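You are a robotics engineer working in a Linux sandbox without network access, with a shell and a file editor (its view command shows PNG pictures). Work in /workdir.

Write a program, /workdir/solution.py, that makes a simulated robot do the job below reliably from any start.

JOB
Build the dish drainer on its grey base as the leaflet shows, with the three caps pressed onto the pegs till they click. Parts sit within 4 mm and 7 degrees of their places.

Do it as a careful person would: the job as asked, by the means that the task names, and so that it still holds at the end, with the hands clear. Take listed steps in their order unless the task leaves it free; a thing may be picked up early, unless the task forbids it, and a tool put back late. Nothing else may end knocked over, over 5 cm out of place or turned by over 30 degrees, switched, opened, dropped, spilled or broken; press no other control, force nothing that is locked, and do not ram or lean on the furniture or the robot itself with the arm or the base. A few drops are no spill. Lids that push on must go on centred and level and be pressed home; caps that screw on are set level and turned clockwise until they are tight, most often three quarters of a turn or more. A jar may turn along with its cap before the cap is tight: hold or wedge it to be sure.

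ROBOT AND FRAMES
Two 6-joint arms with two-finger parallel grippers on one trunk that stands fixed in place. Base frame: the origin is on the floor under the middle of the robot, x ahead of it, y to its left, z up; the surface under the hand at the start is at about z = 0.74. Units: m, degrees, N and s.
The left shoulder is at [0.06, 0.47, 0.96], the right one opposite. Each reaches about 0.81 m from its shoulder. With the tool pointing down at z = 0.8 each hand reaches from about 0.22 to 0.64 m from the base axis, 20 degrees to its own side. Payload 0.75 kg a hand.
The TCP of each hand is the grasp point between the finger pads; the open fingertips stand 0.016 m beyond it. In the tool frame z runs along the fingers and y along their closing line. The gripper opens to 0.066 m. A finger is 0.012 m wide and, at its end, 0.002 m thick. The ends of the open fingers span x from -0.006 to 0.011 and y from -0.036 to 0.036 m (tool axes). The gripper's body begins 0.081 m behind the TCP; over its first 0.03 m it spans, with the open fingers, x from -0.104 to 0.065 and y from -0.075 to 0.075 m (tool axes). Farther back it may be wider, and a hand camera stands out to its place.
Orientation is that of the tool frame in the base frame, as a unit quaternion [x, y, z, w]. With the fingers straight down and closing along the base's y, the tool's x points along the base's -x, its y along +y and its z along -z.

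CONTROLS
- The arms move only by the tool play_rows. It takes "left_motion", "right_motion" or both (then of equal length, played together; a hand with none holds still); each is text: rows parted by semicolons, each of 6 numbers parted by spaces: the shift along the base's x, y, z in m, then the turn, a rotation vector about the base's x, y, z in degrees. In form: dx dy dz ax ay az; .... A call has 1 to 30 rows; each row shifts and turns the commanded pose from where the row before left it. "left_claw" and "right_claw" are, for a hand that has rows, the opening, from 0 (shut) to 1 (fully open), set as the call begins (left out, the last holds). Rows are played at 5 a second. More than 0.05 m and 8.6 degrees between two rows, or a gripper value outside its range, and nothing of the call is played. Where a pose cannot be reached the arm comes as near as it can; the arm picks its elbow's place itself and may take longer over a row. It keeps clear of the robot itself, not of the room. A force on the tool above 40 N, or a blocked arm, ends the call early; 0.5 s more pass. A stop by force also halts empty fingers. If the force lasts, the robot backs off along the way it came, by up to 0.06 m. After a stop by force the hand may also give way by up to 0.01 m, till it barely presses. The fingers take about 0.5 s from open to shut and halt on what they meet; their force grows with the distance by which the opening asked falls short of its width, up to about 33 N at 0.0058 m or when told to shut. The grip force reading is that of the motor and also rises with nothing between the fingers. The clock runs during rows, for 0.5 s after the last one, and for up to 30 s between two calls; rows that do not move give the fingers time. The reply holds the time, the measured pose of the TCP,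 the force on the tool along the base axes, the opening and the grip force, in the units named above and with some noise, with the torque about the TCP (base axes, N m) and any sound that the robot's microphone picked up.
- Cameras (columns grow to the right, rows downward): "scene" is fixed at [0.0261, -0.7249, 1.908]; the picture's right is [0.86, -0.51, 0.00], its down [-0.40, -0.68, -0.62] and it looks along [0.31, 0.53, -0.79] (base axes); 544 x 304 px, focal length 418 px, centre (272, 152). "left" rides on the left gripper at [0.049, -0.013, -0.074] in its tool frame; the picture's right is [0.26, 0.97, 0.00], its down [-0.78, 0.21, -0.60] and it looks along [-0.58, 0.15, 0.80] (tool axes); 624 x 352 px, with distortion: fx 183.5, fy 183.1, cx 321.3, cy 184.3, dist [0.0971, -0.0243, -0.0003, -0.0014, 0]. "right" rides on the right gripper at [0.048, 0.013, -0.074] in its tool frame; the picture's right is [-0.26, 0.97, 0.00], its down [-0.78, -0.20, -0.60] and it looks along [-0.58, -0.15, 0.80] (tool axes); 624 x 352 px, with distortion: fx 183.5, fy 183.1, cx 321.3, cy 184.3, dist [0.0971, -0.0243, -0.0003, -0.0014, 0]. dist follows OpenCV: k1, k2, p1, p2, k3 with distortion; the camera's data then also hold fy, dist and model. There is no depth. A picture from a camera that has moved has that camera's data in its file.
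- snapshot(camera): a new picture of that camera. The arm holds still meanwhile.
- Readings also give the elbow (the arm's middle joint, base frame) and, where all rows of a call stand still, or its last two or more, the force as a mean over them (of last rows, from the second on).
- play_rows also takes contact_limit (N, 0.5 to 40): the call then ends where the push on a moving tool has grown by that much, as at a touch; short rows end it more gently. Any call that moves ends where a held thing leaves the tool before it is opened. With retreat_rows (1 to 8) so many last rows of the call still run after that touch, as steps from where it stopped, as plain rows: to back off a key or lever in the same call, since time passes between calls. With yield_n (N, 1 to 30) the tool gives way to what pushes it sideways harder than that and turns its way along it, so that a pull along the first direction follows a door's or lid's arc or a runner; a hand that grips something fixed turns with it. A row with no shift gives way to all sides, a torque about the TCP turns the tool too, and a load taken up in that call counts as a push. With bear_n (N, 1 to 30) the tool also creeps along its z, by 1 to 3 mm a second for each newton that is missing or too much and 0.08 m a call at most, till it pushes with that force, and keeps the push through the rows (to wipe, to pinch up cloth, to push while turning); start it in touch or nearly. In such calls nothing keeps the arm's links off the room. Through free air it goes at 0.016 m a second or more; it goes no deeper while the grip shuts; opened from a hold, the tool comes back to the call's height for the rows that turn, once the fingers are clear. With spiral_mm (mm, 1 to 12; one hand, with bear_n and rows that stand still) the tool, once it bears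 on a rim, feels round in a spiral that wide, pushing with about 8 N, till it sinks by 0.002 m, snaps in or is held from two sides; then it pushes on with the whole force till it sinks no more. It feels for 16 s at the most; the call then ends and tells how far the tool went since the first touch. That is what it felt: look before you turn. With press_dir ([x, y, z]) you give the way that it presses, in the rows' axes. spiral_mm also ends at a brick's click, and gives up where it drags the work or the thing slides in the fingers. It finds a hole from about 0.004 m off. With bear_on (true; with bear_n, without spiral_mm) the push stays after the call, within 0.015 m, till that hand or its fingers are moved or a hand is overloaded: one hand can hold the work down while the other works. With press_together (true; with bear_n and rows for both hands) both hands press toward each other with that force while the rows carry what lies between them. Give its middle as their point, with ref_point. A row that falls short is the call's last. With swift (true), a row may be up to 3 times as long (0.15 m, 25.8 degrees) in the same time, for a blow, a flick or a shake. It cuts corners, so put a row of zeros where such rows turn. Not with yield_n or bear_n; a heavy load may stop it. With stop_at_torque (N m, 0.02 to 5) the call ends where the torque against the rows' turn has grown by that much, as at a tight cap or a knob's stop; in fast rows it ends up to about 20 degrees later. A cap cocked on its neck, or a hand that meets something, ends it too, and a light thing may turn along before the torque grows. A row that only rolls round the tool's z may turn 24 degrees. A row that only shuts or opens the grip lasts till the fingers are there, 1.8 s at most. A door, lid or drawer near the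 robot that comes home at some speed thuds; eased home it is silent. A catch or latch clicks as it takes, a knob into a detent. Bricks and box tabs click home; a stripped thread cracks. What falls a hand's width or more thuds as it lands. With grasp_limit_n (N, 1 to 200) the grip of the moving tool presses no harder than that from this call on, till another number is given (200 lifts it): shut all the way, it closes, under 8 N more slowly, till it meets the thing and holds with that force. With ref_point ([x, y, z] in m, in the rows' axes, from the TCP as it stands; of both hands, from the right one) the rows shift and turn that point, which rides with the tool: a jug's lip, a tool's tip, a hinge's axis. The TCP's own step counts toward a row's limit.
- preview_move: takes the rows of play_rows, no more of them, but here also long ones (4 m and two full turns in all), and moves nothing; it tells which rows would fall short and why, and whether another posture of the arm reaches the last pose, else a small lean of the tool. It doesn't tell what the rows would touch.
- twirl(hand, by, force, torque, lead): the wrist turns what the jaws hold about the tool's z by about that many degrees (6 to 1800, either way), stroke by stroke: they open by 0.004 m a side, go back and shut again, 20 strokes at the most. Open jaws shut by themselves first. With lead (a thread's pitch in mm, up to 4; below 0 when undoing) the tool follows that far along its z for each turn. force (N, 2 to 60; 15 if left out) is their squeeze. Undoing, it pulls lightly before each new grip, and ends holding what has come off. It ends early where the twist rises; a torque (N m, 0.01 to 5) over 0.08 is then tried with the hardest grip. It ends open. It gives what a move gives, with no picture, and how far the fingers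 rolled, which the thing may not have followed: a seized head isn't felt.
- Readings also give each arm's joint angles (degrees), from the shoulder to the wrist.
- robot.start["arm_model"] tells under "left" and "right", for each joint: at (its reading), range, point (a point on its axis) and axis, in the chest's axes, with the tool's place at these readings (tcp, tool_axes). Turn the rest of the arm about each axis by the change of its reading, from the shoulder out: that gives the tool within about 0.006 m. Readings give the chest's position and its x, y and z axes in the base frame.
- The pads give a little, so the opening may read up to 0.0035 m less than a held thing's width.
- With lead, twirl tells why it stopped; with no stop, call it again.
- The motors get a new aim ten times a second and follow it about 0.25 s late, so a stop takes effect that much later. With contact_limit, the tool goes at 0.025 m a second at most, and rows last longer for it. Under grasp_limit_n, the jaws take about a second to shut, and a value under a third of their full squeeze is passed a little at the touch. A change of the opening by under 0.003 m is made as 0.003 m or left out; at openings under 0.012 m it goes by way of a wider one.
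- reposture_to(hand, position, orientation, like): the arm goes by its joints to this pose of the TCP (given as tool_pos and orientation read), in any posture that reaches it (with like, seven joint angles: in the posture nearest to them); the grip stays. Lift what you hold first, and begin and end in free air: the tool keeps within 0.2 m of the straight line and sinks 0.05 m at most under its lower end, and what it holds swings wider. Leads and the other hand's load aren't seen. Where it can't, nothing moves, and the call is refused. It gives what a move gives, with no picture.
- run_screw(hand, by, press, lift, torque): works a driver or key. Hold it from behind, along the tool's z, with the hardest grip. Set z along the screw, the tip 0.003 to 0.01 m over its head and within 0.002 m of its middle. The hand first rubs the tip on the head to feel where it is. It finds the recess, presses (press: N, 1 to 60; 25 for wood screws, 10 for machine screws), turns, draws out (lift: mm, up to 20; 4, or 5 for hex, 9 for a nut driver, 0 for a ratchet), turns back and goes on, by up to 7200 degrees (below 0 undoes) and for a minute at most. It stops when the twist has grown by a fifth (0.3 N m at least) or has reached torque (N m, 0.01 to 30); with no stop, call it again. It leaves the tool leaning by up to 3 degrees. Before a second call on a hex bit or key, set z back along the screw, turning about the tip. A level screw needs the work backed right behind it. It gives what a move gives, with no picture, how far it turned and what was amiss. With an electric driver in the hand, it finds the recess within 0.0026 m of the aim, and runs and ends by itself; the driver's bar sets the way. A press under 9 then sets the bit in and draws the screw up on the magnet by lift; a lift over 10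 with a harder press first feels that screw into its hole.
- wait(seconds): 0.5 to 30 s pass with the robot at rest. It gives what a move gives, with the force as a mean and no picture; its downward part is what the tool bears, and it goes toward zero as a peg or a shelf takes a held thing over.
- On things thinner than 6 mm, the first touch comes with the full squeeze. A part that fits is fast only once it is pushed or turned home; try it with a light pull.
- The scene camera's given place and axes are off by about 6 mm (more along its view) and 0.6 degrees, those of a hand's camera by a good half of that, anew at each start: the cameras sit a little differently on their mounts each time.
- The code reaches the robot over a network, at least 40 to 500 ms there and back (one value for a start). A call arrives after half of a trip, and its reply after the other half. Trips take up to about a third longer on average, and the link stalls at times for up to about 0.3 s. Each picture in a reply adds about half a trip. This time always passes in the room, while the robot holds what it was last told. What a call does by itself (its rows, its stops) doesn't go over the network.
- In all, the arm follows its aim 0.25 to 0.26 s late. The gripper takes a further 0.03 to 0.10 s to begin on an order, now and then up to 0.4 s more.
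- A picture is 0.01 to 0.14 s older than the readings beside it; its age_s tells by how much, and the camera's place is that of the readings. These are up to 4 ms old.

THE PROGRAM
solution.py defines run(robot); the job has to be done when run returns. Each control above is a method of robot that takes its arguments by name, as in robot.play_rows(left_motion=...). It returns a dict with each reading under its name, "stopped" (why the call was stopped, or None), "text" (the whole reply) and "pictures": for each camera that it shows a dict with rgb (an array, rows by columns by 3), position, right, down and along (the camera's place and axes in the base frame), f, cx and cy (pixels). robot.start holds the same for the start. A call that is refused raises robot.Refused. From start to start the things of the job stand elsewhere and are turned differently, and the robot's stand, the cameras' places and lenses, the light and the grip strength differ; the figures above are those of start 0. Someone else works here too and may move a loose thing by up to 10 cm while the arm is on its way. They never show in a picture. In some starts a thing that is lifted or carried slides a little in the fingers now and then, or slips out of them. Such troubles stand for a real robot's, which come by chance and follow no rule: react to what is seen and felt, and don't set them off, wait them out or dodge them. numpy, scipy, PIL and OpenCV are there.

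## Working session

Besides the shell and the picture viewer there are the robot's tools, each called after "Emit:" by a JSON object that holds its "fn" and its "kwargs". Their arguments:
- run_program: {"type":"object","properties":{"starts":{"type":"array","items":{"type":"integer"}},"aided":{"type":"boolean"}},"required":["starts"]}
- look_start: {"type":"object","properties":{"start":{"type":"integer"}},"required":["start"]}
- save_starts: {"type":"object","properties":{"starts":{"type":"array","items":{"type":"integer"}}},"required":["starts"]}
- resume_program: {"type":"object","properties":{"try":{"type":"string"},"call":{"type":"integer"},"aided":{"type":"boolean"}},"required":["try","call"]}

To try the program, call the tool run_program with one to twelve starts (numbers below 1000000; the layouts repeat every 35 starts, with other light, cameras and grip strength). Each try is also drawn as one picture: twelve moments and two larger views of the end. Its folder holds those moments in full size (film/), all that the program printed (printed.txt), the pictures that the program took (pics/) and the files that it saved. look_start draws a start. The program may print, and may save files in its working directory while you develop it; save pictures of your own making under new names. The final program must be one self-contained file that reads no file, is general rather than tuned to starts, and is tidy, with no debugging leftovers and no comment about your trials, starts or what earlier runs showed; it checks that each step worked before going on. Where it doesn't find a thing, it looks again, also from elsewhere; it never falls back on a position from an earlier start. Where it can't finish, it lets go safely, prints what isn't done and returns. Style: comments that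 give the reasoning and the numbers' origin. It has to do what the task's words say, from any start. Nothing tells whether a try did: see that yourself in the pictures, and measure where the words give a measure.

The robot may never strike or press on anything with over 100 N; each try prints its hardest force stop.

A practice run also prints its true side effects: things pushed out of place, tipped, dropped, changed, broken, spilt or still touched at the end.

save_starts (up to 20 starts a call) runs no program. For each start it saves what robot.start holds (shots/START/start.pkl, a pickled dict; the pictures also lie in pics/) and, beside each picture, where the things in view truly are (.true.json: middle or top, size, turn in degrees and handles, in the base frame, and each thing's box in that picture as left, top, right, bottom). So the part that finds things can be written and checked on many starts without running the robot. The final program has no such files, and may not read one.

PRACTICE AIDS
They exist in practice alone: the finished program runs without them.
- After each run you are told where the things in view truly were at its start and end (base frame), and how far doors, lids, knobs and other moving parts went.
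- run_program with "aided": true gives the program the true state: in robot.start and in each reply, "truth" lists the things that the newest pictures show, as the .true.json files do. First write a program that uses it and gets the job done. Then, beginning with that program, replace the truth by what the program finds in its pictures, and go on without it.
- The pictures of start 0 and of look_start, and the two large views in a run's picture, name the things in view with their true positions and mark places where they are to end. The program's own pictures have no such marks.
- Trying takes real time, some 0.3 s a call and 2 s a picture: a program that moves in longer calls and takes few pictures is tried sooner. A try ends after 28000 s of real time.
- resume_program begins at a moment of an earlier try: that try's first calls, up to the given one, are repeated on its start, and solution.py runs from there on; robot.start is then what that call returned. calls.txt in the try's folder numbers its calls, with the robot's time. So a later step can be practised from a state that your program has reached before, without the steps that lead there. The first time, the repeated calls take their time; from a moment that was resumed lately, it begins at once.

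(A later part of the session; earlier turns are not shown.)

```bash
cd /workdir && cat src/d_fit.py src/e_kin.py src/f_world.py
```

```text
# ----------------------------------------------------------------------------
# Fitting models to pictures
# ----------------------------------------------------------------------------
class Node:
    """A pose under a parent node (None: the base frame), with the shape of a part or none."""

    def __init__(self, name, T, parent=None, kind=None):
        self.name, self.T, self.parent, self.kind = name, T, parent, kind
        self.shape = SHAPES.get(kind)

    def world(self):
        return self.T if self.parent is None else self.parent.world() @ self.T

    def chain(self):
        return [self] + ([] if self.parent is None else self.parent.chain())

    def place(self):
        return self.world()[:3, 3]

    def moved(self, value, change):
        return value @ twist(change)


class Angles(Node):
    """Six numbers in the place of a pose."""

    def moved(self, value, change):
        return value + change


def cast(bodies, eye, rays, shrink=0.0):
    """Depth, material and number of the body that each ray (base frame) meets first."""
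    depth, material, which = np.full(len(rays), np.inf), np.zeros(len(rays), int), np.full(len(rays), -1)
    for i, body in enumerate(bodies):
        T = body.world()
        d, m = body.shape.cast((eye - T[:3, 3]) @ T[:3, :3], rays @ T[:3, :3], shrink)
        first = d < depth
        depth[first], material[first], which[first] = d[first], m[first], i
    return depth, material, which


class Outline:
    """The edge points of some bodies that a camera should see, and the materials on both their sides."""

    def __init__(self, picture, camera, bodies, blockers, spacing=3.0):
        self.picture, self.camera, self.bodies = picture, camera, list(bodies)
        C = camera.world()
        eye, rows = C[:3, 3], []
        for i, body in enumerate(self.bodies):
            T = inv(C) @ body.world()
            P, D, kind, step, group = body.shape.contour(inv(T)[:3, 3])
            uv, inside = picture.project(apply(T, P))
            tangent = (picture.project(apply(T, P + D * 1e-4))[0] - uv) * 1e4
            length = np.linalg.norm(tangent, axis=1) * step
            stride = np.clip(spacing / (length + 1e-6), 1, 12).astype(int)
            keep = inside & (np.arange(len(P)) % np.where(kind == HOLE, np.minimum(stride, 2), stride) == 0) & (length > 0.15)
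            rows.append((P[keep], D[keep], kind[keep], group[keep], np.full(keep.sum(), i), uv[keep],
                         unit(tangent[keep]), apply(body.world(), P[keep]), D[keep] @ body.world()[:3, :3].T,
                         np.minimum(length * stride / spacing, 2)[keep]))
        P, D, kind, group, owner, uv, tangent, X, along, share = (np.concatenate(c) for c in zip(*rows))
        keep = picture.free[tuple(np.rint(uv[:, ::-1]).astype(int).T)]
        keep[keep] = cast(blockers, eye, X[keep] - eye, shrink=0.3 * MM)[0] > 1
        k = np.flatnonzero(keep)
        normal = np.c_[-tangent[k, 1], tangent[k, 0]]
        own = (X[k] - eye) @ C[:3, 2]
        across = WIRE_R * unit(np.cross(X[k] - eye, along[k]))
        half = np.abs(((picture.project(apply(inv(C), X[k] + across))[0] - uv[k]) * normal).sum(1)) * (kind[k] == WIRE)
        offsets = np.array([-2.5, -0.4, 0.4, 2.5])[:, None] + np.array([-1, -1, 1, 1])[:, None] * 1.15 * half
        rays = picture.rays((uv[k] + offsets[..., None] * normal).reshape(-1, 2)) @ C[:3, :3].T
        depth, material, which = (a.reshape(4, -1) for a in cast(blockers, eye, rays))
        itself = which == np.array([blockers.index(body) for body in self.bodies])[owner[k]]
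        # An edge right beside another one would be confused with it, and steel vanishes before the wood it mirrors.
        clean = (material[0] == material[1]) & (material[2] == material[3])
        clean &= ((depth > own - 0.012) | itself & (material[0] != material[3])).all(0) | (kind[k] == RIDGE)
        steel = (material == STEEL).any(0) | (kind[k] == WIRE)
        clean &= ~(steel & np.isin(material, (PINE, WALNUT)).any(0)) & ~((kind[k] == WIRE) & (material == STEEL).any(0))
        k = k[clean]
        self.P, self.D, self.kind, self.group, self.owner, self.share = (a[k] for a in (P, D, kind, group, owner, share))
        self.sides, self.range, self.half = material[[0, 3]][:, clean], own[clean], half[clean]
        # The points of one edge share its error of some 0.15 px, against 0.4 px of their own,
        # so a long edge counts for no more than seven points.
        _, edge = np.unique(self.owner * 1000 + self.group, return_inverse=True)
        self.weight = self.share / (1 + np.bincount(edge, self.share)[edge] / 7)

    def locate(self):
        """Pixels and normals at the present poses."""
        C = inv(self.camera.world())
        self.X, self.Xc, Dc = np.zeros((3, len(self.P), 3))
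        for i, body in enumerate(self.bodies):
            m = self.owner == i
            T = body.world()
            self.X[m], Dc[m] = apply(T, self.P[m]), self.D[m] @ (C @ T)[:3, :3].T
        self.Xc = apply(C, self.X)
        self.uv, self.inside = self.picture.project(self.Xc)
        tangent = unit(self.picture.project(self.Xc + Dc * 1e-4)[0] - self.uv)
        self.normal = np.c_[-tangent[:, 1], tangent[:, 0]]

    def jacobian(self, index):
        """How far each point moves along its normal (px) with a twist of each node in 'index'."""
        slope = np.stack([((self.picture.project(self.Xc + e * 1e-5)[0] - self.uv) * self.normal).sum(1) * 1e5
                          for e in np.eye(3)], 1) @ self.camera.world()[:3, :3].T
        J = np.zeros((len(self.P), 6 * len(index)))
        everything = np.ones(len(J), bool)
        terms = [(node, everything, -1) for node in self.camera.chain()]
        terms += [(node, self.owner == i, 1) for i, body in enumerate(self.bodies) for node in body.chain()]
        for node, m, sign in terms:
            if node in index and m.any():
                T = node.world()
                g, lever = slope[m] @ T[:3, :3], (self.X[m] - T[:3, 3]) @ T[:3, :3]
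                J[m, 6 * index[node]:6 * index[node] + 6] += sign * np.c_[g, np.cross(lever, g)]
        return J

    def evidence(self, reach):
        """Along each normal, in half pixels out to 'reach': the offsets, the strength of an edge of the
        expected sort there, and the plain strength, whose peak gives the exact place."""
        picture, pad = self.picture, 6 + int(2 * self.half.max())
        s = np.arange(-2 * int(np.ceil(reach)) - pad, 2 * int(np.ceil(reach)) + pad + 1) / 2
        tangent = np.c_[self.normal[:, 1], -self.normal[:, 0]] * np.where(self.kind == HOLE, 0.3, 1.0)[:, None]

        def sample(image, rows, along=0.0):
            xy = (self.uv[rows, None] + s[:, None] * self.normal[rows, None] + along * tangent[rows, None]).astype(np.float32)
            return cv2.remap(image, xy[..., 0], xy[..., 1], cv2.INTER_LINEAR, borderMode=cv2.BORDER_REPLICATE)

        rows = np.arange(len(self.P))
        colour = sum(sample(picture.smooth, rows, a) for a in (-1.0, 0.0, 1.0)) / 3
        step = np.roll(colour, -1, 1) - np.roll(colour, 1, 1)
        plain = np.sqrt((step ** 2).mean(2))
        rise = step.mean(2)
        hole, ridge = self.kind == HOLE, self.kind == RIDGE
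        # Seen from above a ring runs so that its normal points outward, where the wood is lighter.
        plain[hole] = np.maximum(rise[hole], 0)
        if ridge.any():
            grey = colour[ridge].mean(2)
            for w in np.unique(width := np.clip(np.rint(2 * picture.focal[0] * 2.6 * MM / self.range[ridge]), 3, 10).astype(int)):
                g = ndimage.gaussian_filter1d(grey[width == w], w / 4, axis=1)
                plain[np.flatnonzero(ridge)[width == w]] = np.maximum(g - (np.roll(g, w, 1) + np.roll(g, -w, 1)) / 2, 0)
        wire, width = self.kind == WIRE, np.maximum(np.rint(2 * self.half), 2).astype(int)
        for w in np.unique(width[wire]):
            m = wire & (width == w)
            g = plain[m] / (plain[m] + 8)
            pair = [sum(np.roll(g, k * d, 1) for k in (-1, 1)) / 2 for d in (w, w + 5)]
            strength = np.clip(pair[0] - 0.6 * pair[1], 0, 0.95)
            plain[m] = 8 * strength / (1 - strength)
        gate = np.ones_like(plain)
        for side, sign in ((0, 1), (1, -1)):
            for material, like in picture.like.items():
                m = np.flatnonzero((self.sides[side] == material) & ~wire)
                if len(m):
                    profile = sample(like, m)
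                    here, there = np.roll(profile, 4 * sign, 1), np.roll(profile, -5 * sign, 1)
                    alone = (self.sides[1 - side, m] != material)[:, None]
                    if material == GREY:    # shadows on the table are as grey as the tray, but lighter
                        darker = soft(sign * (rise[m] + step[m, :, 0] - step[m, :, 2]), -1, 1)
                        gate[m] *= np.where(alone & (self.sides[1 - side, m] == TABLE)[:, None], darker * (0.3 + 0.7 * here), 1)
                    else:
                        gate[m] *= np.where(hole[m, None], 1, np.where(alone, here * (1 - 0.9 * there), here ** 0.5))
        xy = self.uv[:, None] + s[:, None] * self.normal[:, None]
        valid = (xy > 1).all(2) & (xy < (picture.width - 2, picture.height - 2)).all(2) & self.inside[:, None]
        valid &= sample(picture.free.astype(np.float32), rows) > 0.5
        # Strength levels off at a clear edge (some 8 grey levels a pixel), so that none outvotes the rest.
        score = valid * gate * plain / (plain + 8)
        return s[pad:-pad], score[:, pad:-pad], plain[:, pad - 1:-pad + 1]

    def match(self, reach):
        """Takes the best edge along each normal as the point's goal; 'reach' may differ by point."""
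        reach = np.broadcast_to(reach, len(self.P))
        s, score, plain = self.evidence(reach.max())
        peak = (plain[:, 1:-1] >= plain[:, :-2]) & (plain[:, 1:-1] > plain[:, 2:])
        score = score * peak * (np.abs(s) <= reach[:, None])
        best = np.argmax(score * np.exp(-0.7 * (s / reach[:, None]) ** 2), 1)
        rows = np.arange(len(best))
        a, b, c = (plain[rows, best + i] for i in range(3))
        self.offset = s[best] + 0.25 * (a - c) / np.minimum(a - 2 * b + c, -1e-6) * peak[rows, best]
        self.goal = self.uv + self.offset[:, None] * self.normal
        self.strength = score[rows, best]

    def creases(self):
        """Edges with one material on both sides: faint, and easily confused with the grain."""
        return (self.sides[0] == self.sides[1]) & (self.kind < 0)

    def residual(self):
        return ((self.goal - self.uv) * self.normal).sum(1)


# ----------------------------------------------------------------------------
# The arms' geometry, as the arm model in robot.start gives it. The six angles
# are: heading, shoulder, elbow, forearm roll, wrist bend and hand roll.
# ----------------------------------------------------------------------------
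SHOULDER = {"left": np.array([0.06, 0.47, 0.96]), "right": np.array([0.06, -0.47, 0.96])}
UPPER_ARM, FOREARM, HAND_LENGTH = np.array([0.06, 0.0, 0.3]), 0.3, 0.1997
JOINT_AXES = np.eye(3)[[2, 1, 1, 0, 1, 0]]
TOOL_AXES = np.array([[0.0, 0, 1], [0, 1, 0], [-1, 0, 0]])
JOINT_LOW = np.array([-175, -104, 2, -175, -105, -175]) * DEG
JOINT_HIGH = np.array([175, 70, 178, 175, 126, 175]) * DEG


def forward(hand, q):
    """The tool's pose, and a point on each joint's axis with that axis."""
    R, p, points, axes = np.eye(3), SHOULDER[hand], [], []
    links = (np.zeros(3), UPPER_ARM, np.zeros(3), (FOREARM, 0, 0), np.zeros(3), (HAND_LENGTH, 0, 0))
    for axis, angle, link in zip(JOINT_AXES, q - np.array([0, 0, np.pi / 2, 0, 0, 0]), links):
        points.append(p)
        axes.append(R @ axis)
        R = R @ rot(axis * angle)
        p = p + R @ link
    return pose(R @ TOOL_AXES, p), np.array(points), np.array(axes)


def jacobian(hand, q):
    """Shift of the TCP and turn of the tool, in base axes, for a turn of each joint."""
    T, points, axes = forward(hand, q)
    return np.c_[np.cross(axes, T[:3, 3] - points), axes].T


def wrist_of(hand, T):
    """From the shoulder to the wrist; T may be a stack of poses."""
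    return T[..., :3, 3] - HAND_LENGTH * T[..., :3, 2] - SHOULDER[hand]


def inverse(hand, T, near=None):
    """The angles with the elbow up; the arm is stretched toward what it cannot reach. The wrist may bend
    either way: the one is taken that leaves the forearm's roll nearest to that of 'near', or to zero."""
    x, y, z = np.moveaxis(wrist_of(hand, T), -1, 0)
    a, d = np.linalg.norm(UPPER_ARM), np.sqrt(x * x + y * y + z * z)
    at_shoulder = np.arccos(np.clip((a * a + d * d - FOREARM ** 2) / (2 * a * d), -1, 1))
    at_elbow = np.arccos(np.clip((d * d - a * a - FOREARM ** 2) / (2 * a * FOREARM), -1, 1))
    crank = np.arctan2(UPPER_ARM[0], UPPER_ARM[2])
    turn, shoulder, elbow = np.arctan2(y, x), np.arctan2(np.hypot(x, y), z) - at_shoulder - crank, at_elbow + crank
    ahead = heading(turn) * np.sin(shoulder + elbow)[..., None] + UP * np.cos(shoulder + elbow)[..., None]
    left = heading(turn + np.pi / 2)
    R = np.stack([ahead, left, np.cross(ahead, left)], -2) @ T[..., :3, :3] @ TOOL_AXES.T
    roll, spin = np.arctan2(R[..., 1, 0], -R[..., 2, 0]), np.arctan2(R[..., 0, 1], R[..., 0, 2])
    other = np.abs(wrap(roll - (0 if near is None else near[3]))) > np.pi / 2
    bend = np.arccos(np.clip(R[..., 0, 0], -1, 1)) * np.where(other, -1, 1)
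    return np.stack([turn, shoulder, elbow, wrap(roll + np.pi * other), bend, wrap(spin + np.pi * other)], -1)


def refine(hand, q, T):
    """Angles near q that fit the pose T: a pose is read finer (0.03 mm, 0.04 degrees) than they are (0.03 degrees)."""
    now, weight = forward(hand, q)[0], 1 / np.repeat([0.03 * MM, 0.04 * DEG], 3)
    J = jacobian(hand, q) * weight[:, None]
    error = np.r_[T[:3, 3] - now[:3, 3], rotvec(T[:3, :3] @ now[:3, :3].T)] * weight
    return q + np.linalg.solve(J.T @ J + np.eye(6) / (0.1 * DEG) ** 2, J.T @ error)


# ----------------------------------------------------------------------------
# What is known: the poses of the parts and the errors of both arms, with one
# covariance over all of them (an iterated Kalman filter on the edges seen).
# ----------------------------------------------------------------------------
TABLE_Z = 0.74


def sigma(x, y, z, rx, ry, rz):
    """Six standard deviations, given in mm and degrees."""
    return np.array([x * MM, y * MM, z * MM, rx * DEG, ry * DEG, rz * DEG])


def level(xy, yaw):
    """The uncertainty of a thing that is known to stand flat."""
    return sigma(xy, xy, 0.15, 0.05, 0.05, yaw)


def adjoint(T):
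    """Takes a twist in the frame T to the frame of T's parent."""
    R, (x, y, z) = T[:3, :3], T[:3, 3]
    return np.block([[R, np.array([[0, -z, y], [z, 0, -x], [-y, x, 0]]) @ R], [np.zeros((3, 3)), R]])


class Hand:
    """Where a hand truly is. The task puts it some millimetres and degrees off its readings; an offset for
    each joint and for the arm's base explains that to 0.5 mm and 0.08 degrees, and 'slack' holds the rest."""
< truncated lines 274-294 >
...k would have to take it."""
        return shift(*SHOULDER[self.name]) @ inv(self.base.T) @ T @ inv(self.slack.T)

    def angles_for(self, T, near=None):
        return inverse(self.name, self.nominal(T), near) - self.offsets.T

    def sensitivity(self, q):
        """The tool's own twist for a change of the base, of the offsets and of the slack."""
        true_q = q + self.offsets.T
        R = forward(self.name, true_q)[0][:3, :3]
        return {self.base: adjoint(inv(self.tool.T) @ self.base.T),
                self.offsets: np.kron(np.eye(2), R.T) @ jacobian(self.name, true_q), self.slack: np.eye(6)}

    def forget_slack(self):
        """The slack holds for one neighbourhood: it fades over 0.15 m or 40 degrees."""
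        way = untwist(inv(self.last_seen) @ self.tool.T)
        keep = np.exp(-np.linalg.norm(way[:3]) / 0.15 - np.linalg.norm(way[3:]) / (40 * DEG) - 0.03)
        self.slack.T = twist(keep * untwist(self.slack.T))
        self.world.loosen(self.slack, self.SLACK * np.sqrt(1 - keep ** 2), keep)
        self.last_seen = self.tool.T


class World:
    def __init__(self):
        self.index, self.P, self.hands, self.bodies = {}, np.zeros((0, 0)), {}, []

    def add(self, node, spread):
        self.index[node] = len(self.index)
        self.P = np.pad(self.P, (0, 6))
        self.loosen(node, spread)
        return node

    def add_body(self, name, kind, T, spread):
        self.bodies.append(self.add(Node(name, T, None, kind), spread))
        return self.bodies[-1]

    def block(self, node):
        return slice(6 * self.index[node], 6 * self.index[node] + 6)

    def loosen(self, node, spread, keep=1.0, axes=None):
        """Adds uncertainty, along the node's own axes or those of the frame 'axes' (given in the node's frame)."""
        b = self.block(node)
        self.P[b] *= keep
        self.P[:, b] *= keep
        A = np.eye(6) if axes is None else adjoint(axes)
        self.P[b, b] += A @ np.diag(np.square(spread)) @ A.T

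    def put(self, node, T, spread, parent=None, axes=None):
        """Starts the node afresh at T under 'parent'."""
        node.T, node.parent = T, parent
        self.loosen(node, spread, 0.0, axes)

    def spread(self, node):
        return np.sqrt(np.diag(self.P)[self.block(node)])

    def save(self):
        return {node: (node.T, node.parent) for node in self.index}, self.P.copy()

    def restore(self, saved):
        for node, (T, parent) in saved[0].items():
            node.T, node.parent = T, parent
        self.bodies = [body for body in self.bodies if body in saved[0]]
        self.index, self.P = {node: self.index[node] for node in saved[0]}, saved[1].copy()
        self.pose_hands()

    def shift_from(self, saved, x):
        for node, i in self.index.items():
            node.T = node.moved(saved[0][node][0], x[6 * i:6 * i + 6])

    def pose_hands(self, picture=None):
        """Sets the hands as they stood for that picture, or as they stand now."""
        for name, hand in self.hands.items():
            hand.tool.T = hand.tool_at(hand.q if picture is None else picture.angles[name])

    def take(self, hand, data):
        """Makes a picture ready for use."""
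        picture = Picture(data)
        hand.q = refine(hand.name, hand.q, picture.given @ inv(hand.given_mount))
        picture.hand, picture.gap = hand, hand.gap
        picture.angles = {name: h.q.copy() for name, h in self.hands.items()}
        self.pose_hands()
        hand.forget_slack()
        self.pose_hands()
        self.prepare(picture)
        return picture

    def prepare(self, picture):
        hand = picture.hand
        C = hand.camera.world()
        picture.free[:] = True
        picture.hide(fingers(round(picture.gap / MM)), hand.camera.T, 4 + int(2.5 * self.spread(hand.camera)[:2].max() / MM))
        for other in self.hands.values():
            seen_from = inv(other.tool.T) @ C
            if other is not hand and np.linalg.norm(seen_from[:3, 3]) < 0.55:
                picture.hide(fingers(round(other.gap / MM)) + PALM, seen_from, 4)
        rays = picture.coarse_rays() @ C[:3, :3].T
        x, y, _ = (C[:3, 3] + rays * ((TABLE_Z - C[2, 3]) / np.minimum(rays[:, 2:], -1e-3))).T
        picture.classify(picture.full_size((np.abs(x - 0.52) < 0.24) & (np.abs(y) < 0.6)) > 0)

    def render(self, picture, bodies=None, shrink=0.0):
        """Depth, material and body for every second pixel."""
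        self.pose_hands(picture)
        C = picture.hand.camera.world()
        return cast(self.bodies if bodies is None else bodies, C[:3, 3], picture.coarse_rays() @ C[:3, :3].T, shrink)

    def support(self, picture, bodies=None):
        """For each body, how many pixels it should fill and which share of them has its colour."""
        bodies = self.bodies if bodies is None else bodies
        _, material, which = self.render(picture, bodies, shrink=1.5 * MM)
        pixels, coloured = np.zeros((2, len(bodies)))
        for kind, like in picture.like.items():
            m = (material == kind) & picture.free[::2, ::2].ravel()
            pixels += 4 * np.bincount(which[m], minlength=len(bodies))
            coloured += 4 * np.bincount(which[m], like[::2, ::2].ravel()[m] > 0.3, len(bodies))
        self.pose_hands()
        return {body: (n, k / max(n, 1)) for body, n, k in zip(bodies, pixels, coloured)}

    def rows(self, outline):
        """How far each edge point moves along its normal with each of the unknowns."""
        hands = list(self.hands.values())
        columns = {**self.index, **{hand.tool: len(self.index) + i for i, hand in enumerate(hands)}}
        J = outline.jacobian(columns)
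        for hand in hands:
            of_tool = J[:, 6 * columns[hand.tool]:6 * columns[hand.tool] + 6]
            if of_tool.any():
                for node, M in hand.sensitivity(outline.picture.angles[hand.name]).items():
                    J[:, self.block(node)] += of_tool @ M
        return J[:, :len(self.P)]

    def outline(self, picture, bodies):
        self.pose_hands(picture)
        outline = Outline(picture, picture.hand.camera, bodies, self.bodies)
        outline.locate()
        return outline

    def blur(self, J, P=None):
        """How unsure each point's place is, in pixels."""
        return np.sqrt(np.maximum(((J @ (self.P if P is None else P)) * J).sum(1), 0))

    def scan(self, pictures, bodies):
        """Where the expectation is too vague for the nearest edge to be the right one: tries many poses
        within it against all edges near by, and draws the next ones round the best."""
        views = []
        for picture in pictures:
            o = self.outline(picture, bodies)
            if len(o.P) > 5:
                J = self.rows(o)
                s, score, _ = o.evidence(np.clip(3 * self.blur(J).max(), 3, 45))
                views.append((J, s[0], score * (o.weight * ~o.creases())[:, None]))
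        if not views:
            return np.zeros(len(self.P))
        values, vectors = np.linalg.eigh(self.P)
        root = vectors * np.sqrt(np.maximum(values, 0))
        _, reach, ways = np.linalg.svd(np.vstack([v[0] for v in views]) @ root, full_matrices=False)
        basis = root @ ways[:8].T
        scale = reach[0] / np.sqrt(sum(len(v[0]) for v in views))
        random, mean, spread = np.random.default_rng(0), np.zeros(basis.shape[1]), np.eye(basis.shape[1])
        for width in np.geomspace(max(scale / 4, 0.7), 0.7, 5):
            z = random.multivariate_normal(mean, spread, 1200)
            z[0] = mean
            total = -0.15 * (z ** 2).sum(1)
            for J, first, score in views:
                wide = ndimage.gaussian_filter1d(ndimage.maximum_filter1d(score, int(2 * width) | 1, axis=1), width, axis=1)
                at = np.rint(2 * (z @ (J @ basis).T - first)).astype(int)
                total += np.pad(wide, ((0, 0), (1, 1)))[np.arange(len(J)), np.clip(at + 1, 0, wide.shape[1] + 1)].sum(1)
            best = z[np.argsort(-total)[:40]]
            mean = best[0]
            spread = (best - mean).T @ (best - mean) / len(best) + 1e-6 * np.eye(len(mean))
        return basis @ mean

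    def fit(self, pictures, bodies, scan=False, guess=None):
        """Takes the bodies' edges in. Returns for each body how much of it shows, and which share of that fits."""
        saved, eye = self.save(), np.eye(len(self.P))
        x = self.scan(pictures, bodies) if scan else np.zeros(len(eye)) if guess is None else guess
        self.shift_from(saved, x)
        H, outlines, widest = np.zeros_like(eye), [], 6.0 if scan or guess is not None else 14.0
        for narrowing in range(6):
            outlines = [o for o in (self.outline(p, bodies) for p in pictures) if len(o.P) > 2]
            for o in outlines:
                self.pose_hands(o.picture)
                o.reach = np.clip(3 * self.blur(self.rows(o)) + 1.5, 2, max(widest, 2))
                o.match(o.reach)
            for iteration in range(3):
                H, g = np.zeros_like(eye), np.zeros(len(eye))
                for o in outlines:
                    self.pose_hands(o.picture)
                    o.locate()
                    J, e, c = self.rows(o), o.residual(), np.maximum(o.reach / (2 + 1.5 * iteration), 0.45)
                    w = o.strength * o.weight / (c * (1 + (e / c) ** 2)) ** 2 * np.where(o.creases(), 0.15 * (o.reach < 3), 1)
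                    H += J.T @ (J * w[:, None])
                    g += J.T @ (w * e)
                x = np.linalg.solve(eye + self.P @ H, self.P @ (g + H @ x))
                self.shift_from(saved, x)
            widest = 0.55 * max((np.percentile(o.reach, 90) for o in outlines), default=0)
            if widest < 1.2 and narrowing:
                break
        self.P = np.linalg.solve(eye + self.P @ H, self.P)
        self.P = (self.P + self.P.T) / 2
        shown, fitting = np.zeros((2, len(bodies)))
        for o in outlines:
            self.pose_hands(o.picture)
            o.locate()
            weight = o.weight * ~o.creases()
            shown += np.bincount(o.owner, weight, len(bodies))
            fitting += np.bincount(o.owner, weight * (np.abs(o.residual()) < 0.9) * (o.strength > 0.12), len(bodies))
        self.outlines = outlines
        self.pose_hands()
        return {body: (n, k / max(n, 1e-6)) for body, n, k in zip(bodies, shown, fitting)}

    def refit(self, pictures, before, spreads):
        """Fits everything anew to all these pictures at once, from what was known of the hands 'before' them.
        That outvotes an early mistake, which would stay in a fit picture by picture."""
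        guess, n = np.zeros(len(self.P)), len(before[1])
        self.P[:] = 0
        self.P[:n, :n] = before[1]
        for node in self.index:
            if node in before[0]:
                old = before[0][node][0]
                guess[self.block(node)], node.T = node.T - old if isinstance(node, Angles) else untwist(inv(old) @ node.T), old
            else:
                self.loosen(node, spreads(node))
        return self.fit(pictures, self.bodies, guess=guess)

    def anchor(self, picture, body, T):
        """Takes in that the picture shows the body at about T: to some 5 px, if the camera is where it is thought."""
        outline = self.outline(picture, [body])
        if len(outline.P) > 2:
            seen = picture.project(apply(inv(picture.hand.camera.world()) @ T, outline.P))[0]
            J, e = self.rows(outline), ((seen - outline.uv) * outline.normal).sum(1)
            weight = 3 / len(J) / 5 ** 2
            self.P = np.linalg.solve(np.eye(len(self.P)) + weight * self.P @ J.T @ J, self.P)
            self.shift_from(self.save(), weight * self.P @ J.T @ e)
        self.pose_hands()

    def fit_mount(self, hand, pictures):
        """Finds the camera's place on the hand from the open fingers. In the mean of several pictures
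        they stay sharp while the background blurs."""
        grey = cv2.GaussianBlur(np.mean([p.rgb.mean(2) for p in pictures], 0), (0, 0), 0.6)
        lens, edges = pictures[0], np.repeat(FINGER_EDGES, (4, 14, 14), 0)
        along = np.r_[np.linspace(0.2, 0.8, 4), np.linspace(0.08, 0.92, 14), np.linspace(0.08, 0.92, 14)][:, None]
        points = edges[:, 0] + along * (edges[:, 1] - edges[:, 0]) + (0, lens.gap / 2, 0)
        points, ahead = (np.vstack([p, p * (1, -1, 1)]) for p in (points, points + 0.001 * (edges[:, 1] - edges[:, 0])))
        side = np.repeat([1, -1], len(edges))[:, None]
        b, saved = self.block(hand.camera), self.save()

        def pixels(x, which=points):
            return lens.project(apply(inv(saved[0][hand.camera][0] @ twist(x)), which))[0]

        def contrast(uv, normal):
            """How much lighter it is just outside the finger than just inside."""
            out, inside = ((uv + k * normal).astype(np.float32) for k in (0.5, -0.5))
            return np.maximum(cv2.remap(grey, out[..., 0], out[..., 1], cv2.INTER_LINEAR)
                              - cv2.remap(grey, inside[..., 0], inside[..., 1], cv2.INTER_LINEAR), 0)

        x, H, eye = np.zeros(len(self.P)), np.zeros_like(self.P), np.eye(len(self.P))
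        normal = unit(pixels(x[b], ahead) - pixels(x[b]))[:, ::-1] * (-1, 1) * side
        # A millimetre is 2.5 px this close, so the search begins on a grid over three sigmas.
        grid = np.array(list(itertools.product(np.arange(-7, 7.1, 0.7), np.arange(-7, 7.1, 0.7), np.arange(-10, 11, 2)))) * MM
        seen = lens.project((apply(inv(hand.camera.T), points) - grid[:, None]).reshape(-1, 3))[0].reshape(len(grid), -1, 2)
        rise = contrast(seen, 3 * normal)
        x[b][:3] = grid[np.argmax((rise / (rise + 25)).sum(1))]
        for reach in (4, 3, 2, 2):
            uv = pixels(x[b])
            s = np.arange(-2 * reach - 1, 2 * reach + 2) / 2
            rise = contrast(uv[:, None] + s[:, None] * normal[:, None], normal[:, None])
            best = np.argmax((rise * np.exp(-0.5 * (s / reach) ** 2))[:, 1:-1], 1) + 1
            lo, top, hi = (rise[np.arange(len(best)), best + i] for i in (-1, 0, 1))
            goal = uv + (s[best] + np.clip(0.25 * (lo - hi) / np.minimum(lo - 2 * top + hi, -1e-6), -0.5, 0.5))[:, None] * normal
            J = np.stack([((pixels(x[b] + 1e-6 * d) - uv) * normal).sum(1) * 1e6 for d in np.eye(6)], 1)
            for iteration in range(3):
                e, c = ((goal - pixels(x[b])) * normal).sum(1), max(0.5, reach / (2 + 1.5 * iteration))
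                w = 0.2 * top / (top + 8) / (c * (1 + (e / c) ** 2)) ** 2
                H[b, b], g = J.T @ (J * w[:, None]), np.zeros(len(x))
                g[b] = J.T @ (w * e)
                x = np.linalg.solve(eye + self.P @ H, self.P @ (g + H @ x))
        share = np.mean(np.abs(e) < 0.8)
        if share > 0.7:
            self.shift_from(saved, x)
            self.P = np.linalg.solve(eye + self.P @ H, self.P)
            self.pose_hands()
        return share
```

```bash
cd /workdir && cat src/g_arm.py src/h_find.py
```

```text
# ----------------------------------------------------------------------------
# Driving an arm. Each joint is a spring with dry friction: its command has to
# lead it by the sag under its load, plus a band of play toward where it goes.
# ----------------------------------------------------------------------------
GIVE = np.array([0.2, 0.14, 0.15, 0.4, 0.4, 0.8]) * DEG     # turn of each joint per N m
REACH = 0.586           # shoulder to wrist; the straight arm's 0.606 leaves no room to steer
FULL_GAP = 0.066
STILL = np.array([0.03, 0.04, 0.06, 0.1, 0.08, 0.15]) * DEG    # not worth a move: each is some 0.3 mm at the tool


class Stopped(Exception):
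    """A move ended early."""


def weight_torques(hand, q):
    """What the links' weights (0.8, 0.7 and 0.8 kg explain the sag) do to the joints."""
    T, points, axes = forward(hand, q)
    masses = ((1, (points[1] + points[2]) / 2, 0.8), (2, (points[2] + points[4]) / 2, 0.7), (3, points[4] + 0.09 * T[:3, 2], 0.8))
    return np.array([sum(9.81 * m * axes[j] @ np.cross(UP, at - points[j]) for link, at, m in masses if link >= j)
                     for j in range(3)] + [0, 0, 0])


class Arm(Hand):
    def __init__(self, world, name, robot):
        super().__init__(world, name, robot.start)
        self.robot = robot
        self.read(robot.start)
        self.claw, self.wide = 1.0, np.zeros(6)
        self.lose_command()

    def read(self, reply):
        name, mirror = self.name, -1 if self.name == "left" else 1
        angles = np.delete(reply[name + "_joint angles"], 2) * DEG * (mirror, 1, 1, mirror, 1, mirror)
        self.q = refine(name, angles, pose(Rotation.from_quat(reply[name + "_orientation"]).as_matrix(), reply[name + "_tool_pos"]))
        self.gap, self.force = reply[name + "_finger_gap"], np.array(reply[name + "_contact_force"])
        self.tool.T = self.tool_at(self.q)

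    def sag_and_play(self, q):
        """The shoulder's friction grows with its load; the bands were measured in small steps to and fro."""
        load = weight_torques(self.name, q)
        return -GIVE * load, np.array([0.3, 0.11 * abs(load[1]) + 0.03, 0.58, 0.1, 0.1, 0.36]) * DEG + self.wide

    def lose_command(self):
        """At the start and after a stop the command is not known exactly."""
        self.bias, self.side = np.zeros(6), np.zeros(6)
        self.command = forward(self.name, self.q + self.sag_and_play(self.q)[0])[0]

    def lead(self):
        return refine(self.name, refine(self.name, self.q, self.command), self.command) - self.q

    def play(self, commands, still=0, **options):
        """Takes the command through these poses, in rows that stay under the limits of 0.05 m and 8.6 degrees."""
        rows = []
        for T in commands:
            step = np.r_[T[:3, 3] - self.command[:3, 3], rotvec(T[:3, :3] @ self.command[:3, :3].T) / DEG]
            n = 1 + int(max(np.linalg.norm(step[:3]) / 0.049, np.linalg.norm(step[3:]) / 8.5))
            rows += [step / n] * n
            self.command = T
        rows += [np.zeros(6)] * still
        for i in range(0, len(rows), 30):
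            text = ";".join(" ".join("%.6f" % v for v in row) for row in rows[i:i + 30])
            reply = self.robot.play_rows(**{self.name + "_motion": text, self.name + "_claw": self.claw}, **options)
            for arm in self.world.hands.values():
                arm.read(reply)
            if reply["stopped"] or "out of reach" in reply["text"]:
                self.lose_command()
                raise Stopped(reply["stopped"] or "out of reach")
        return reply

    def follow(self, path, still=0, learn=True, push=np.zeros(6)):
        """Takes the joints through these readings. In free air, what is left of the lead is learnt as bias.
        'push' is a force and a torque that the tool is to exert at the end."""
        before, last, side, commands = self.q, self.q.copy(), self.side.copy(), []
        for i, q in enumerate(path):
            moving = np.abs(q - last) > STILL
            side[moving], last[moving] = np.sign(q - last)[moving], q[moving]
            sag, play = self.sag_and_play(q)
            strain = GIVE * (push @ jacobian(self.name, q)) * (i + 1) / len(path)
            commands.append(forward(self.name, last + sag + self.bias + play * side + strain)[0])
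        self.play(commands, still)
        self.side = side
        if learn:
            short = (last - self.q) * (last != before)
            far = np.abs(last - before).max() > 8 * DEG
            self.bias += short * (0.6 if far else np.array([0.4, 0.4, 0.35, 0.25, 0.25, 0.25]))
            self.wide += short * side * (0.03 if far else 0.08)

    def line(self, T, step=0.02, still=0, learn=True):
        """Straight to the true pose T."""
        A = self.tool_at(self.q)
        way, turn = T[:3, 3] - A[:3, 3], rotvec(T[:3, :3] @ A[:3, :3].T)
        n = 1 + int(max(np.linalg.norm(way) / step, np.linalg.norm(turn) / (6 * DEG)))
        self.through([pose(rot(turn * s) @ A[:3, :3], A[:3, 3] + way * s) for s in np.arange(1, n + 1) / n], still, learn)

    def glide(self, way, rows=1):
        """Shifts the command without turning it: each turn makes the wrist jump by some tenths of a degree.
        That is exact as long as no joint has to reverse."""
        before = self.q
        self.play([shift(*way * (i + 1) / rows) @ self.command for i in range(rows)])
        self.side = np.where(np.abs(self.q - before) > STILL, np.sign(self.q - before), self.side)

    def miss(self, T, lever=0.05):
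        way = untwist(inv(T) @ self.tool_at(self.q))
        return np.linalg.norm(way[:3]) + lever * np.linalg.norm(way[3:])

    def settle(self, T, within=0.7 * MM, step=0.02):
        """The motors' aims come in steps of about 0.5 mm at the tool, so there is no coming nearer than that."""
        for _ in range(4):
            self.line(T, step)
            if self.miss(T) < within:
                break

    def pull_in(self, T):
        """T, drawn level toward the shoulder as far as it is out of reach."""
        w = wrist_of(self.name, self.nominal(T))
        over = np.hypot(*w[:2]) - np.sqrt(max(REACH ** 2 - w[2] ** 2, 0.01))
        return shift(*-unit(w[:2]) * max(over, 0)) @ T

    def across(self, A, B, step=0.035):
        """Poses after A up to B. Lean and turn change apart, so that what is level at both ends stays level,
        and the turn goes the way round that the hand's joint allows."""
        ends = []
        for T in (A, B):
            R = T[:3, :3] @ pointing()
            turn = np.arctan2(R[1, 0] - R[0, 1], R[0, 0] + R[1, 1])
            azimuth = np.arctan2(*wrist_of(self.name, T)[1::-1])
            ends.append(np.r_[T[:3, 3], rotvec(rot(-turn * UP) @ R), azimuth + wrap(turn - azimuth)])
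        change = ends[1] - ends[0]
        n = 1 + int(max(np.linalg.norm(change[:3]) / step, np.linalg.norm(change[3:]) / (7 * DEG)))
        return [self.pull_in(pose(rot(v[6] * UP) @ rot(v[3:6]) @ pointing(), v[:3]))
                for v in np.linspace(*ends, n + 1)[1:]]

    def through(self, poses, still=0, learn=True):
        self.follow(list(itertools.accumulate(poses, lambda q, P: self.angles_for(P, q), initial=self.q))[1:], still, learn)

    def grip(self, gap, rows=3):
        self.claw = float(np.clip(gap / FULL_GAP, 0, 1))
        self.play([], rows)

    def look(self):
        return self.world.take(self, self.robot.snapshot(camera=self.name)["pictures"][self.name])


# ----------------------------------------------------------------------------
# Finding things: the pictures are laid onto a level plane, where a part's
# outline from above is tried at every place and heading.
# ----------------------------------------------------------------------------
CELL = 0.003


class Plane:
    """A grid of cells between two corners."""

    def __init__(self, low, high):
        self.low = np.array(low[:2], float)
        self.size = tuple(np.ceil((np.array(high[:2]) - self.low) / CELL).astype(int))
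        self.xy = self.low + CELL * np.stack(np.indices(self.size), -1)

    def lay(self, world, pictures, z, image, hidden=None):
        """The mean of image(picture) at the height z, and whether each cell was seen. Near and steep views count most."""
        points = np.c_[self.xy.reshape(-1, 2), np.full(np.prod(self.size), z)].astype(np.float32)
        total, weights = np.zeros((2, *self.size), np.float32)
        for picture in pictures:
            world.pose_hands(picture)
            C = picture.hand.camera.world()
            X = apply(inv(C), points)
            uv, inside = picture.project(X)
            uv = uv.reshape(*self.size, 2).astype(np.float32)
            seen = inside.reshape(self.size) & (cv2.remap(picture.free.astype(np.uint8), uv, None, cv2.INTER_NEAREST) > 0)
            if hidden is not None:
                seen &= cv2.remap(hidden[picture], uv / 2, None, cv2.INTER_NEAREST) > X[:, 2].reshape(self.size) - 0.01
            weight = seen * (0.3 * (C[2, 3] - z) / (X * X).sum(1)).reshape(self.size) ** 2
            total += weight * cv2.remap(image(picture), uv, None, cv2.INTER_LINEAR)
            weights += weight
        world.pose_hands()
        return total / (weights + 1e-9), np.minimum(weights / 0.02, 1)

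    def at(self, values, points):
        """The values of the cells under these points; 0 outside."""
        cell = np.rint((np.asarray(points)[..., :2] - self.low) / CELL).astype(int)
        inside = ((cell >= 0) & (cell < self.size)).all(-1)
        return values[tuple(np.moveaxis(np.clip(cell, 0, np.subtract(self.size, 1)), -1, 0))] * inside


def outline_from_above(shape, rest):
    """A part lying in the pose 'rest': its own colour's cells round their middle, and that middle."""
    half = int(np.linalg.norm(shape.high - shape.low) / CELL) + 8
    xy = CELL * (np.stack(np.indices((2 * half + 1,) * 2), -1).reshape(-1, 2) - half)
    hits = []
    for z in (50.0, -50.0):     # from so far off the rays are as good as parallel
        depth, material = shape.cast(apply(inv(rest), z * UP), np.c_[xy, np.full(len(xy), -z)] @ rest[:3, :3])
        hits.append(z * (1 - depth[material == shape.material]))
        cells = (material == shape.material).reshape(2 * half + 1, -1)
    middle = np.rint(np.argwhere(cells).mean(0)).astype(int)
    size = int(np.linalg.norm(np.argwhere(cells) - middle, axis=1).max()) + 7
    cells = np.pad(cells, size)[middle[0]:middle[0] + 2 * size + 1, middle[1]:middle[1] + 2 * size + 1]
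    return cells, np.r_[(middle - half) * CELL, (hits[0].mean() + hits[1].mean()) / 2]


def find(world, pictures, kind, plane, rest=shift(0, 0, TABLE_Z), known=None, allowed=1.0, count=4):
    """The best poses of a part that lies like 'rest', with their scores: 1.5 where its colour fills the
    outline and no more, 0.5 in a wide patch of that colour. What known bodies explain counts for nothing."""
    shape = SHAPES[kind]
    cells, middle = outline_from_above(shape, rest)
    outside = ndimage.distance_transform_edt(~cells)
    ring = (outside > 1.5) & (outside < 5.5)
    template = (cells / cells.sum() - 0.5 * ring / ring.sum()).astype(np.float32)
    hidden = {}
    for picture in pictures:
        depth, material, _ = (a.reshape(-1, (picture.width + 1) // 2) for a in world.render(picture, known))
        hidden[picture] = np.where(ndimage.binary_dilation(material == shape.material), 0, np.minimum(depth, 9)).astype(np.float32)
    like, seen = plane.lay(world, pictures, middle[2], lambda p: p.like[shape.material], hidden)
    evidence = ((2 * soft(like, 0.1, 0.6) - 1) * seen).astype(np.float32)
    radius = len(cells) // 2
    turns = 1 if ring.sum() and np.ptp(np.linalg.norm(np.argwhere(ring) - radius, axis=1)) < 5.5 else int(1.2 * radius)
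    best, best_yaw = np.full(plane.size, -9.0), np.zeros(plane.size)
    for yaw in np.arange(turns) * np.pi / turns:
        turned = cv2.warpAffine(template, cv2.getRotationMatrix2D((radius, radius), yaw / DEG, 1), template.shape)
        score = cv2.filter2D(evidence, -1, turned, borderType=cv2.BORDER_CONSTANT)
        best_yaw[score > best], best = yaw, np.maximum(best, score)
    best = np.where(allowed, best, -9)
    peaks = np.argwhere(best == ndimage.maximum_filter(best, 7))
    peaks = peaks[np.argsort(-best[tuple(peaks.T)])[:count]]
    return [(best[i, j], flat(*plane.xy[i, j], best_yaw[i, j]) @ shift(*-middle[:2]) @ rest) for i, j in peaks]


def best_views(world, pictures, body, count):
    """The pictures that show most of the body."""
    shown = []
    for picture in pictures:
        world.pose_hands(picture)
        C = picture.hand.camera.world()
        X = apply(inv(C) @ body.world(), body.shape.P)
        uv, inside = picture.project(X)
        inside[inside] = picture.free[tuple(uv[inside, ::-1].astype(int).T)]
        shown.append(inside.mean() * (C[2, 3] - TABLE_Z) / (X * X).sum(1).mean())
    world.pose_hands()
    return [pictures[i] for i in np.argsort(shown)[::-1][:count] if shown[i] > 0.3 * max(shown)]


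def colour_share(world, pictures, body):
    """Which share of what should show of the body has its colour; each picture that shows it has one vote."""
    seen = [world.support(picture)[body] for picture in pictures]
    shares = [share for pixels, share in seen if pixels >= 12]
    return np.mean(shares) if shares else 0.0


def confirm(world, pictures, body, T, spread, parent=None):
    """Tries the body near T. It is taken if its edges and its colour agree with the pictures."""
    saved = world.save()
    world.put(body, T, spread, parent)
    views = best_views(world, pictures, body, 3)
    shown, fitting = world.fit(views, [body], scan=True)[body]
    colour = colour_share(world, views, body)
    log("confirm %s %s: %.0f %.2f colour %.2f" % (body.kind, body.place().round(3), shown, fitting, colour))
    if shown > 3 and fitting > 0.35 and colour > 0.6 and fitting + colour > 1.25:
        return True
    world.restore(saved)
    return False
```

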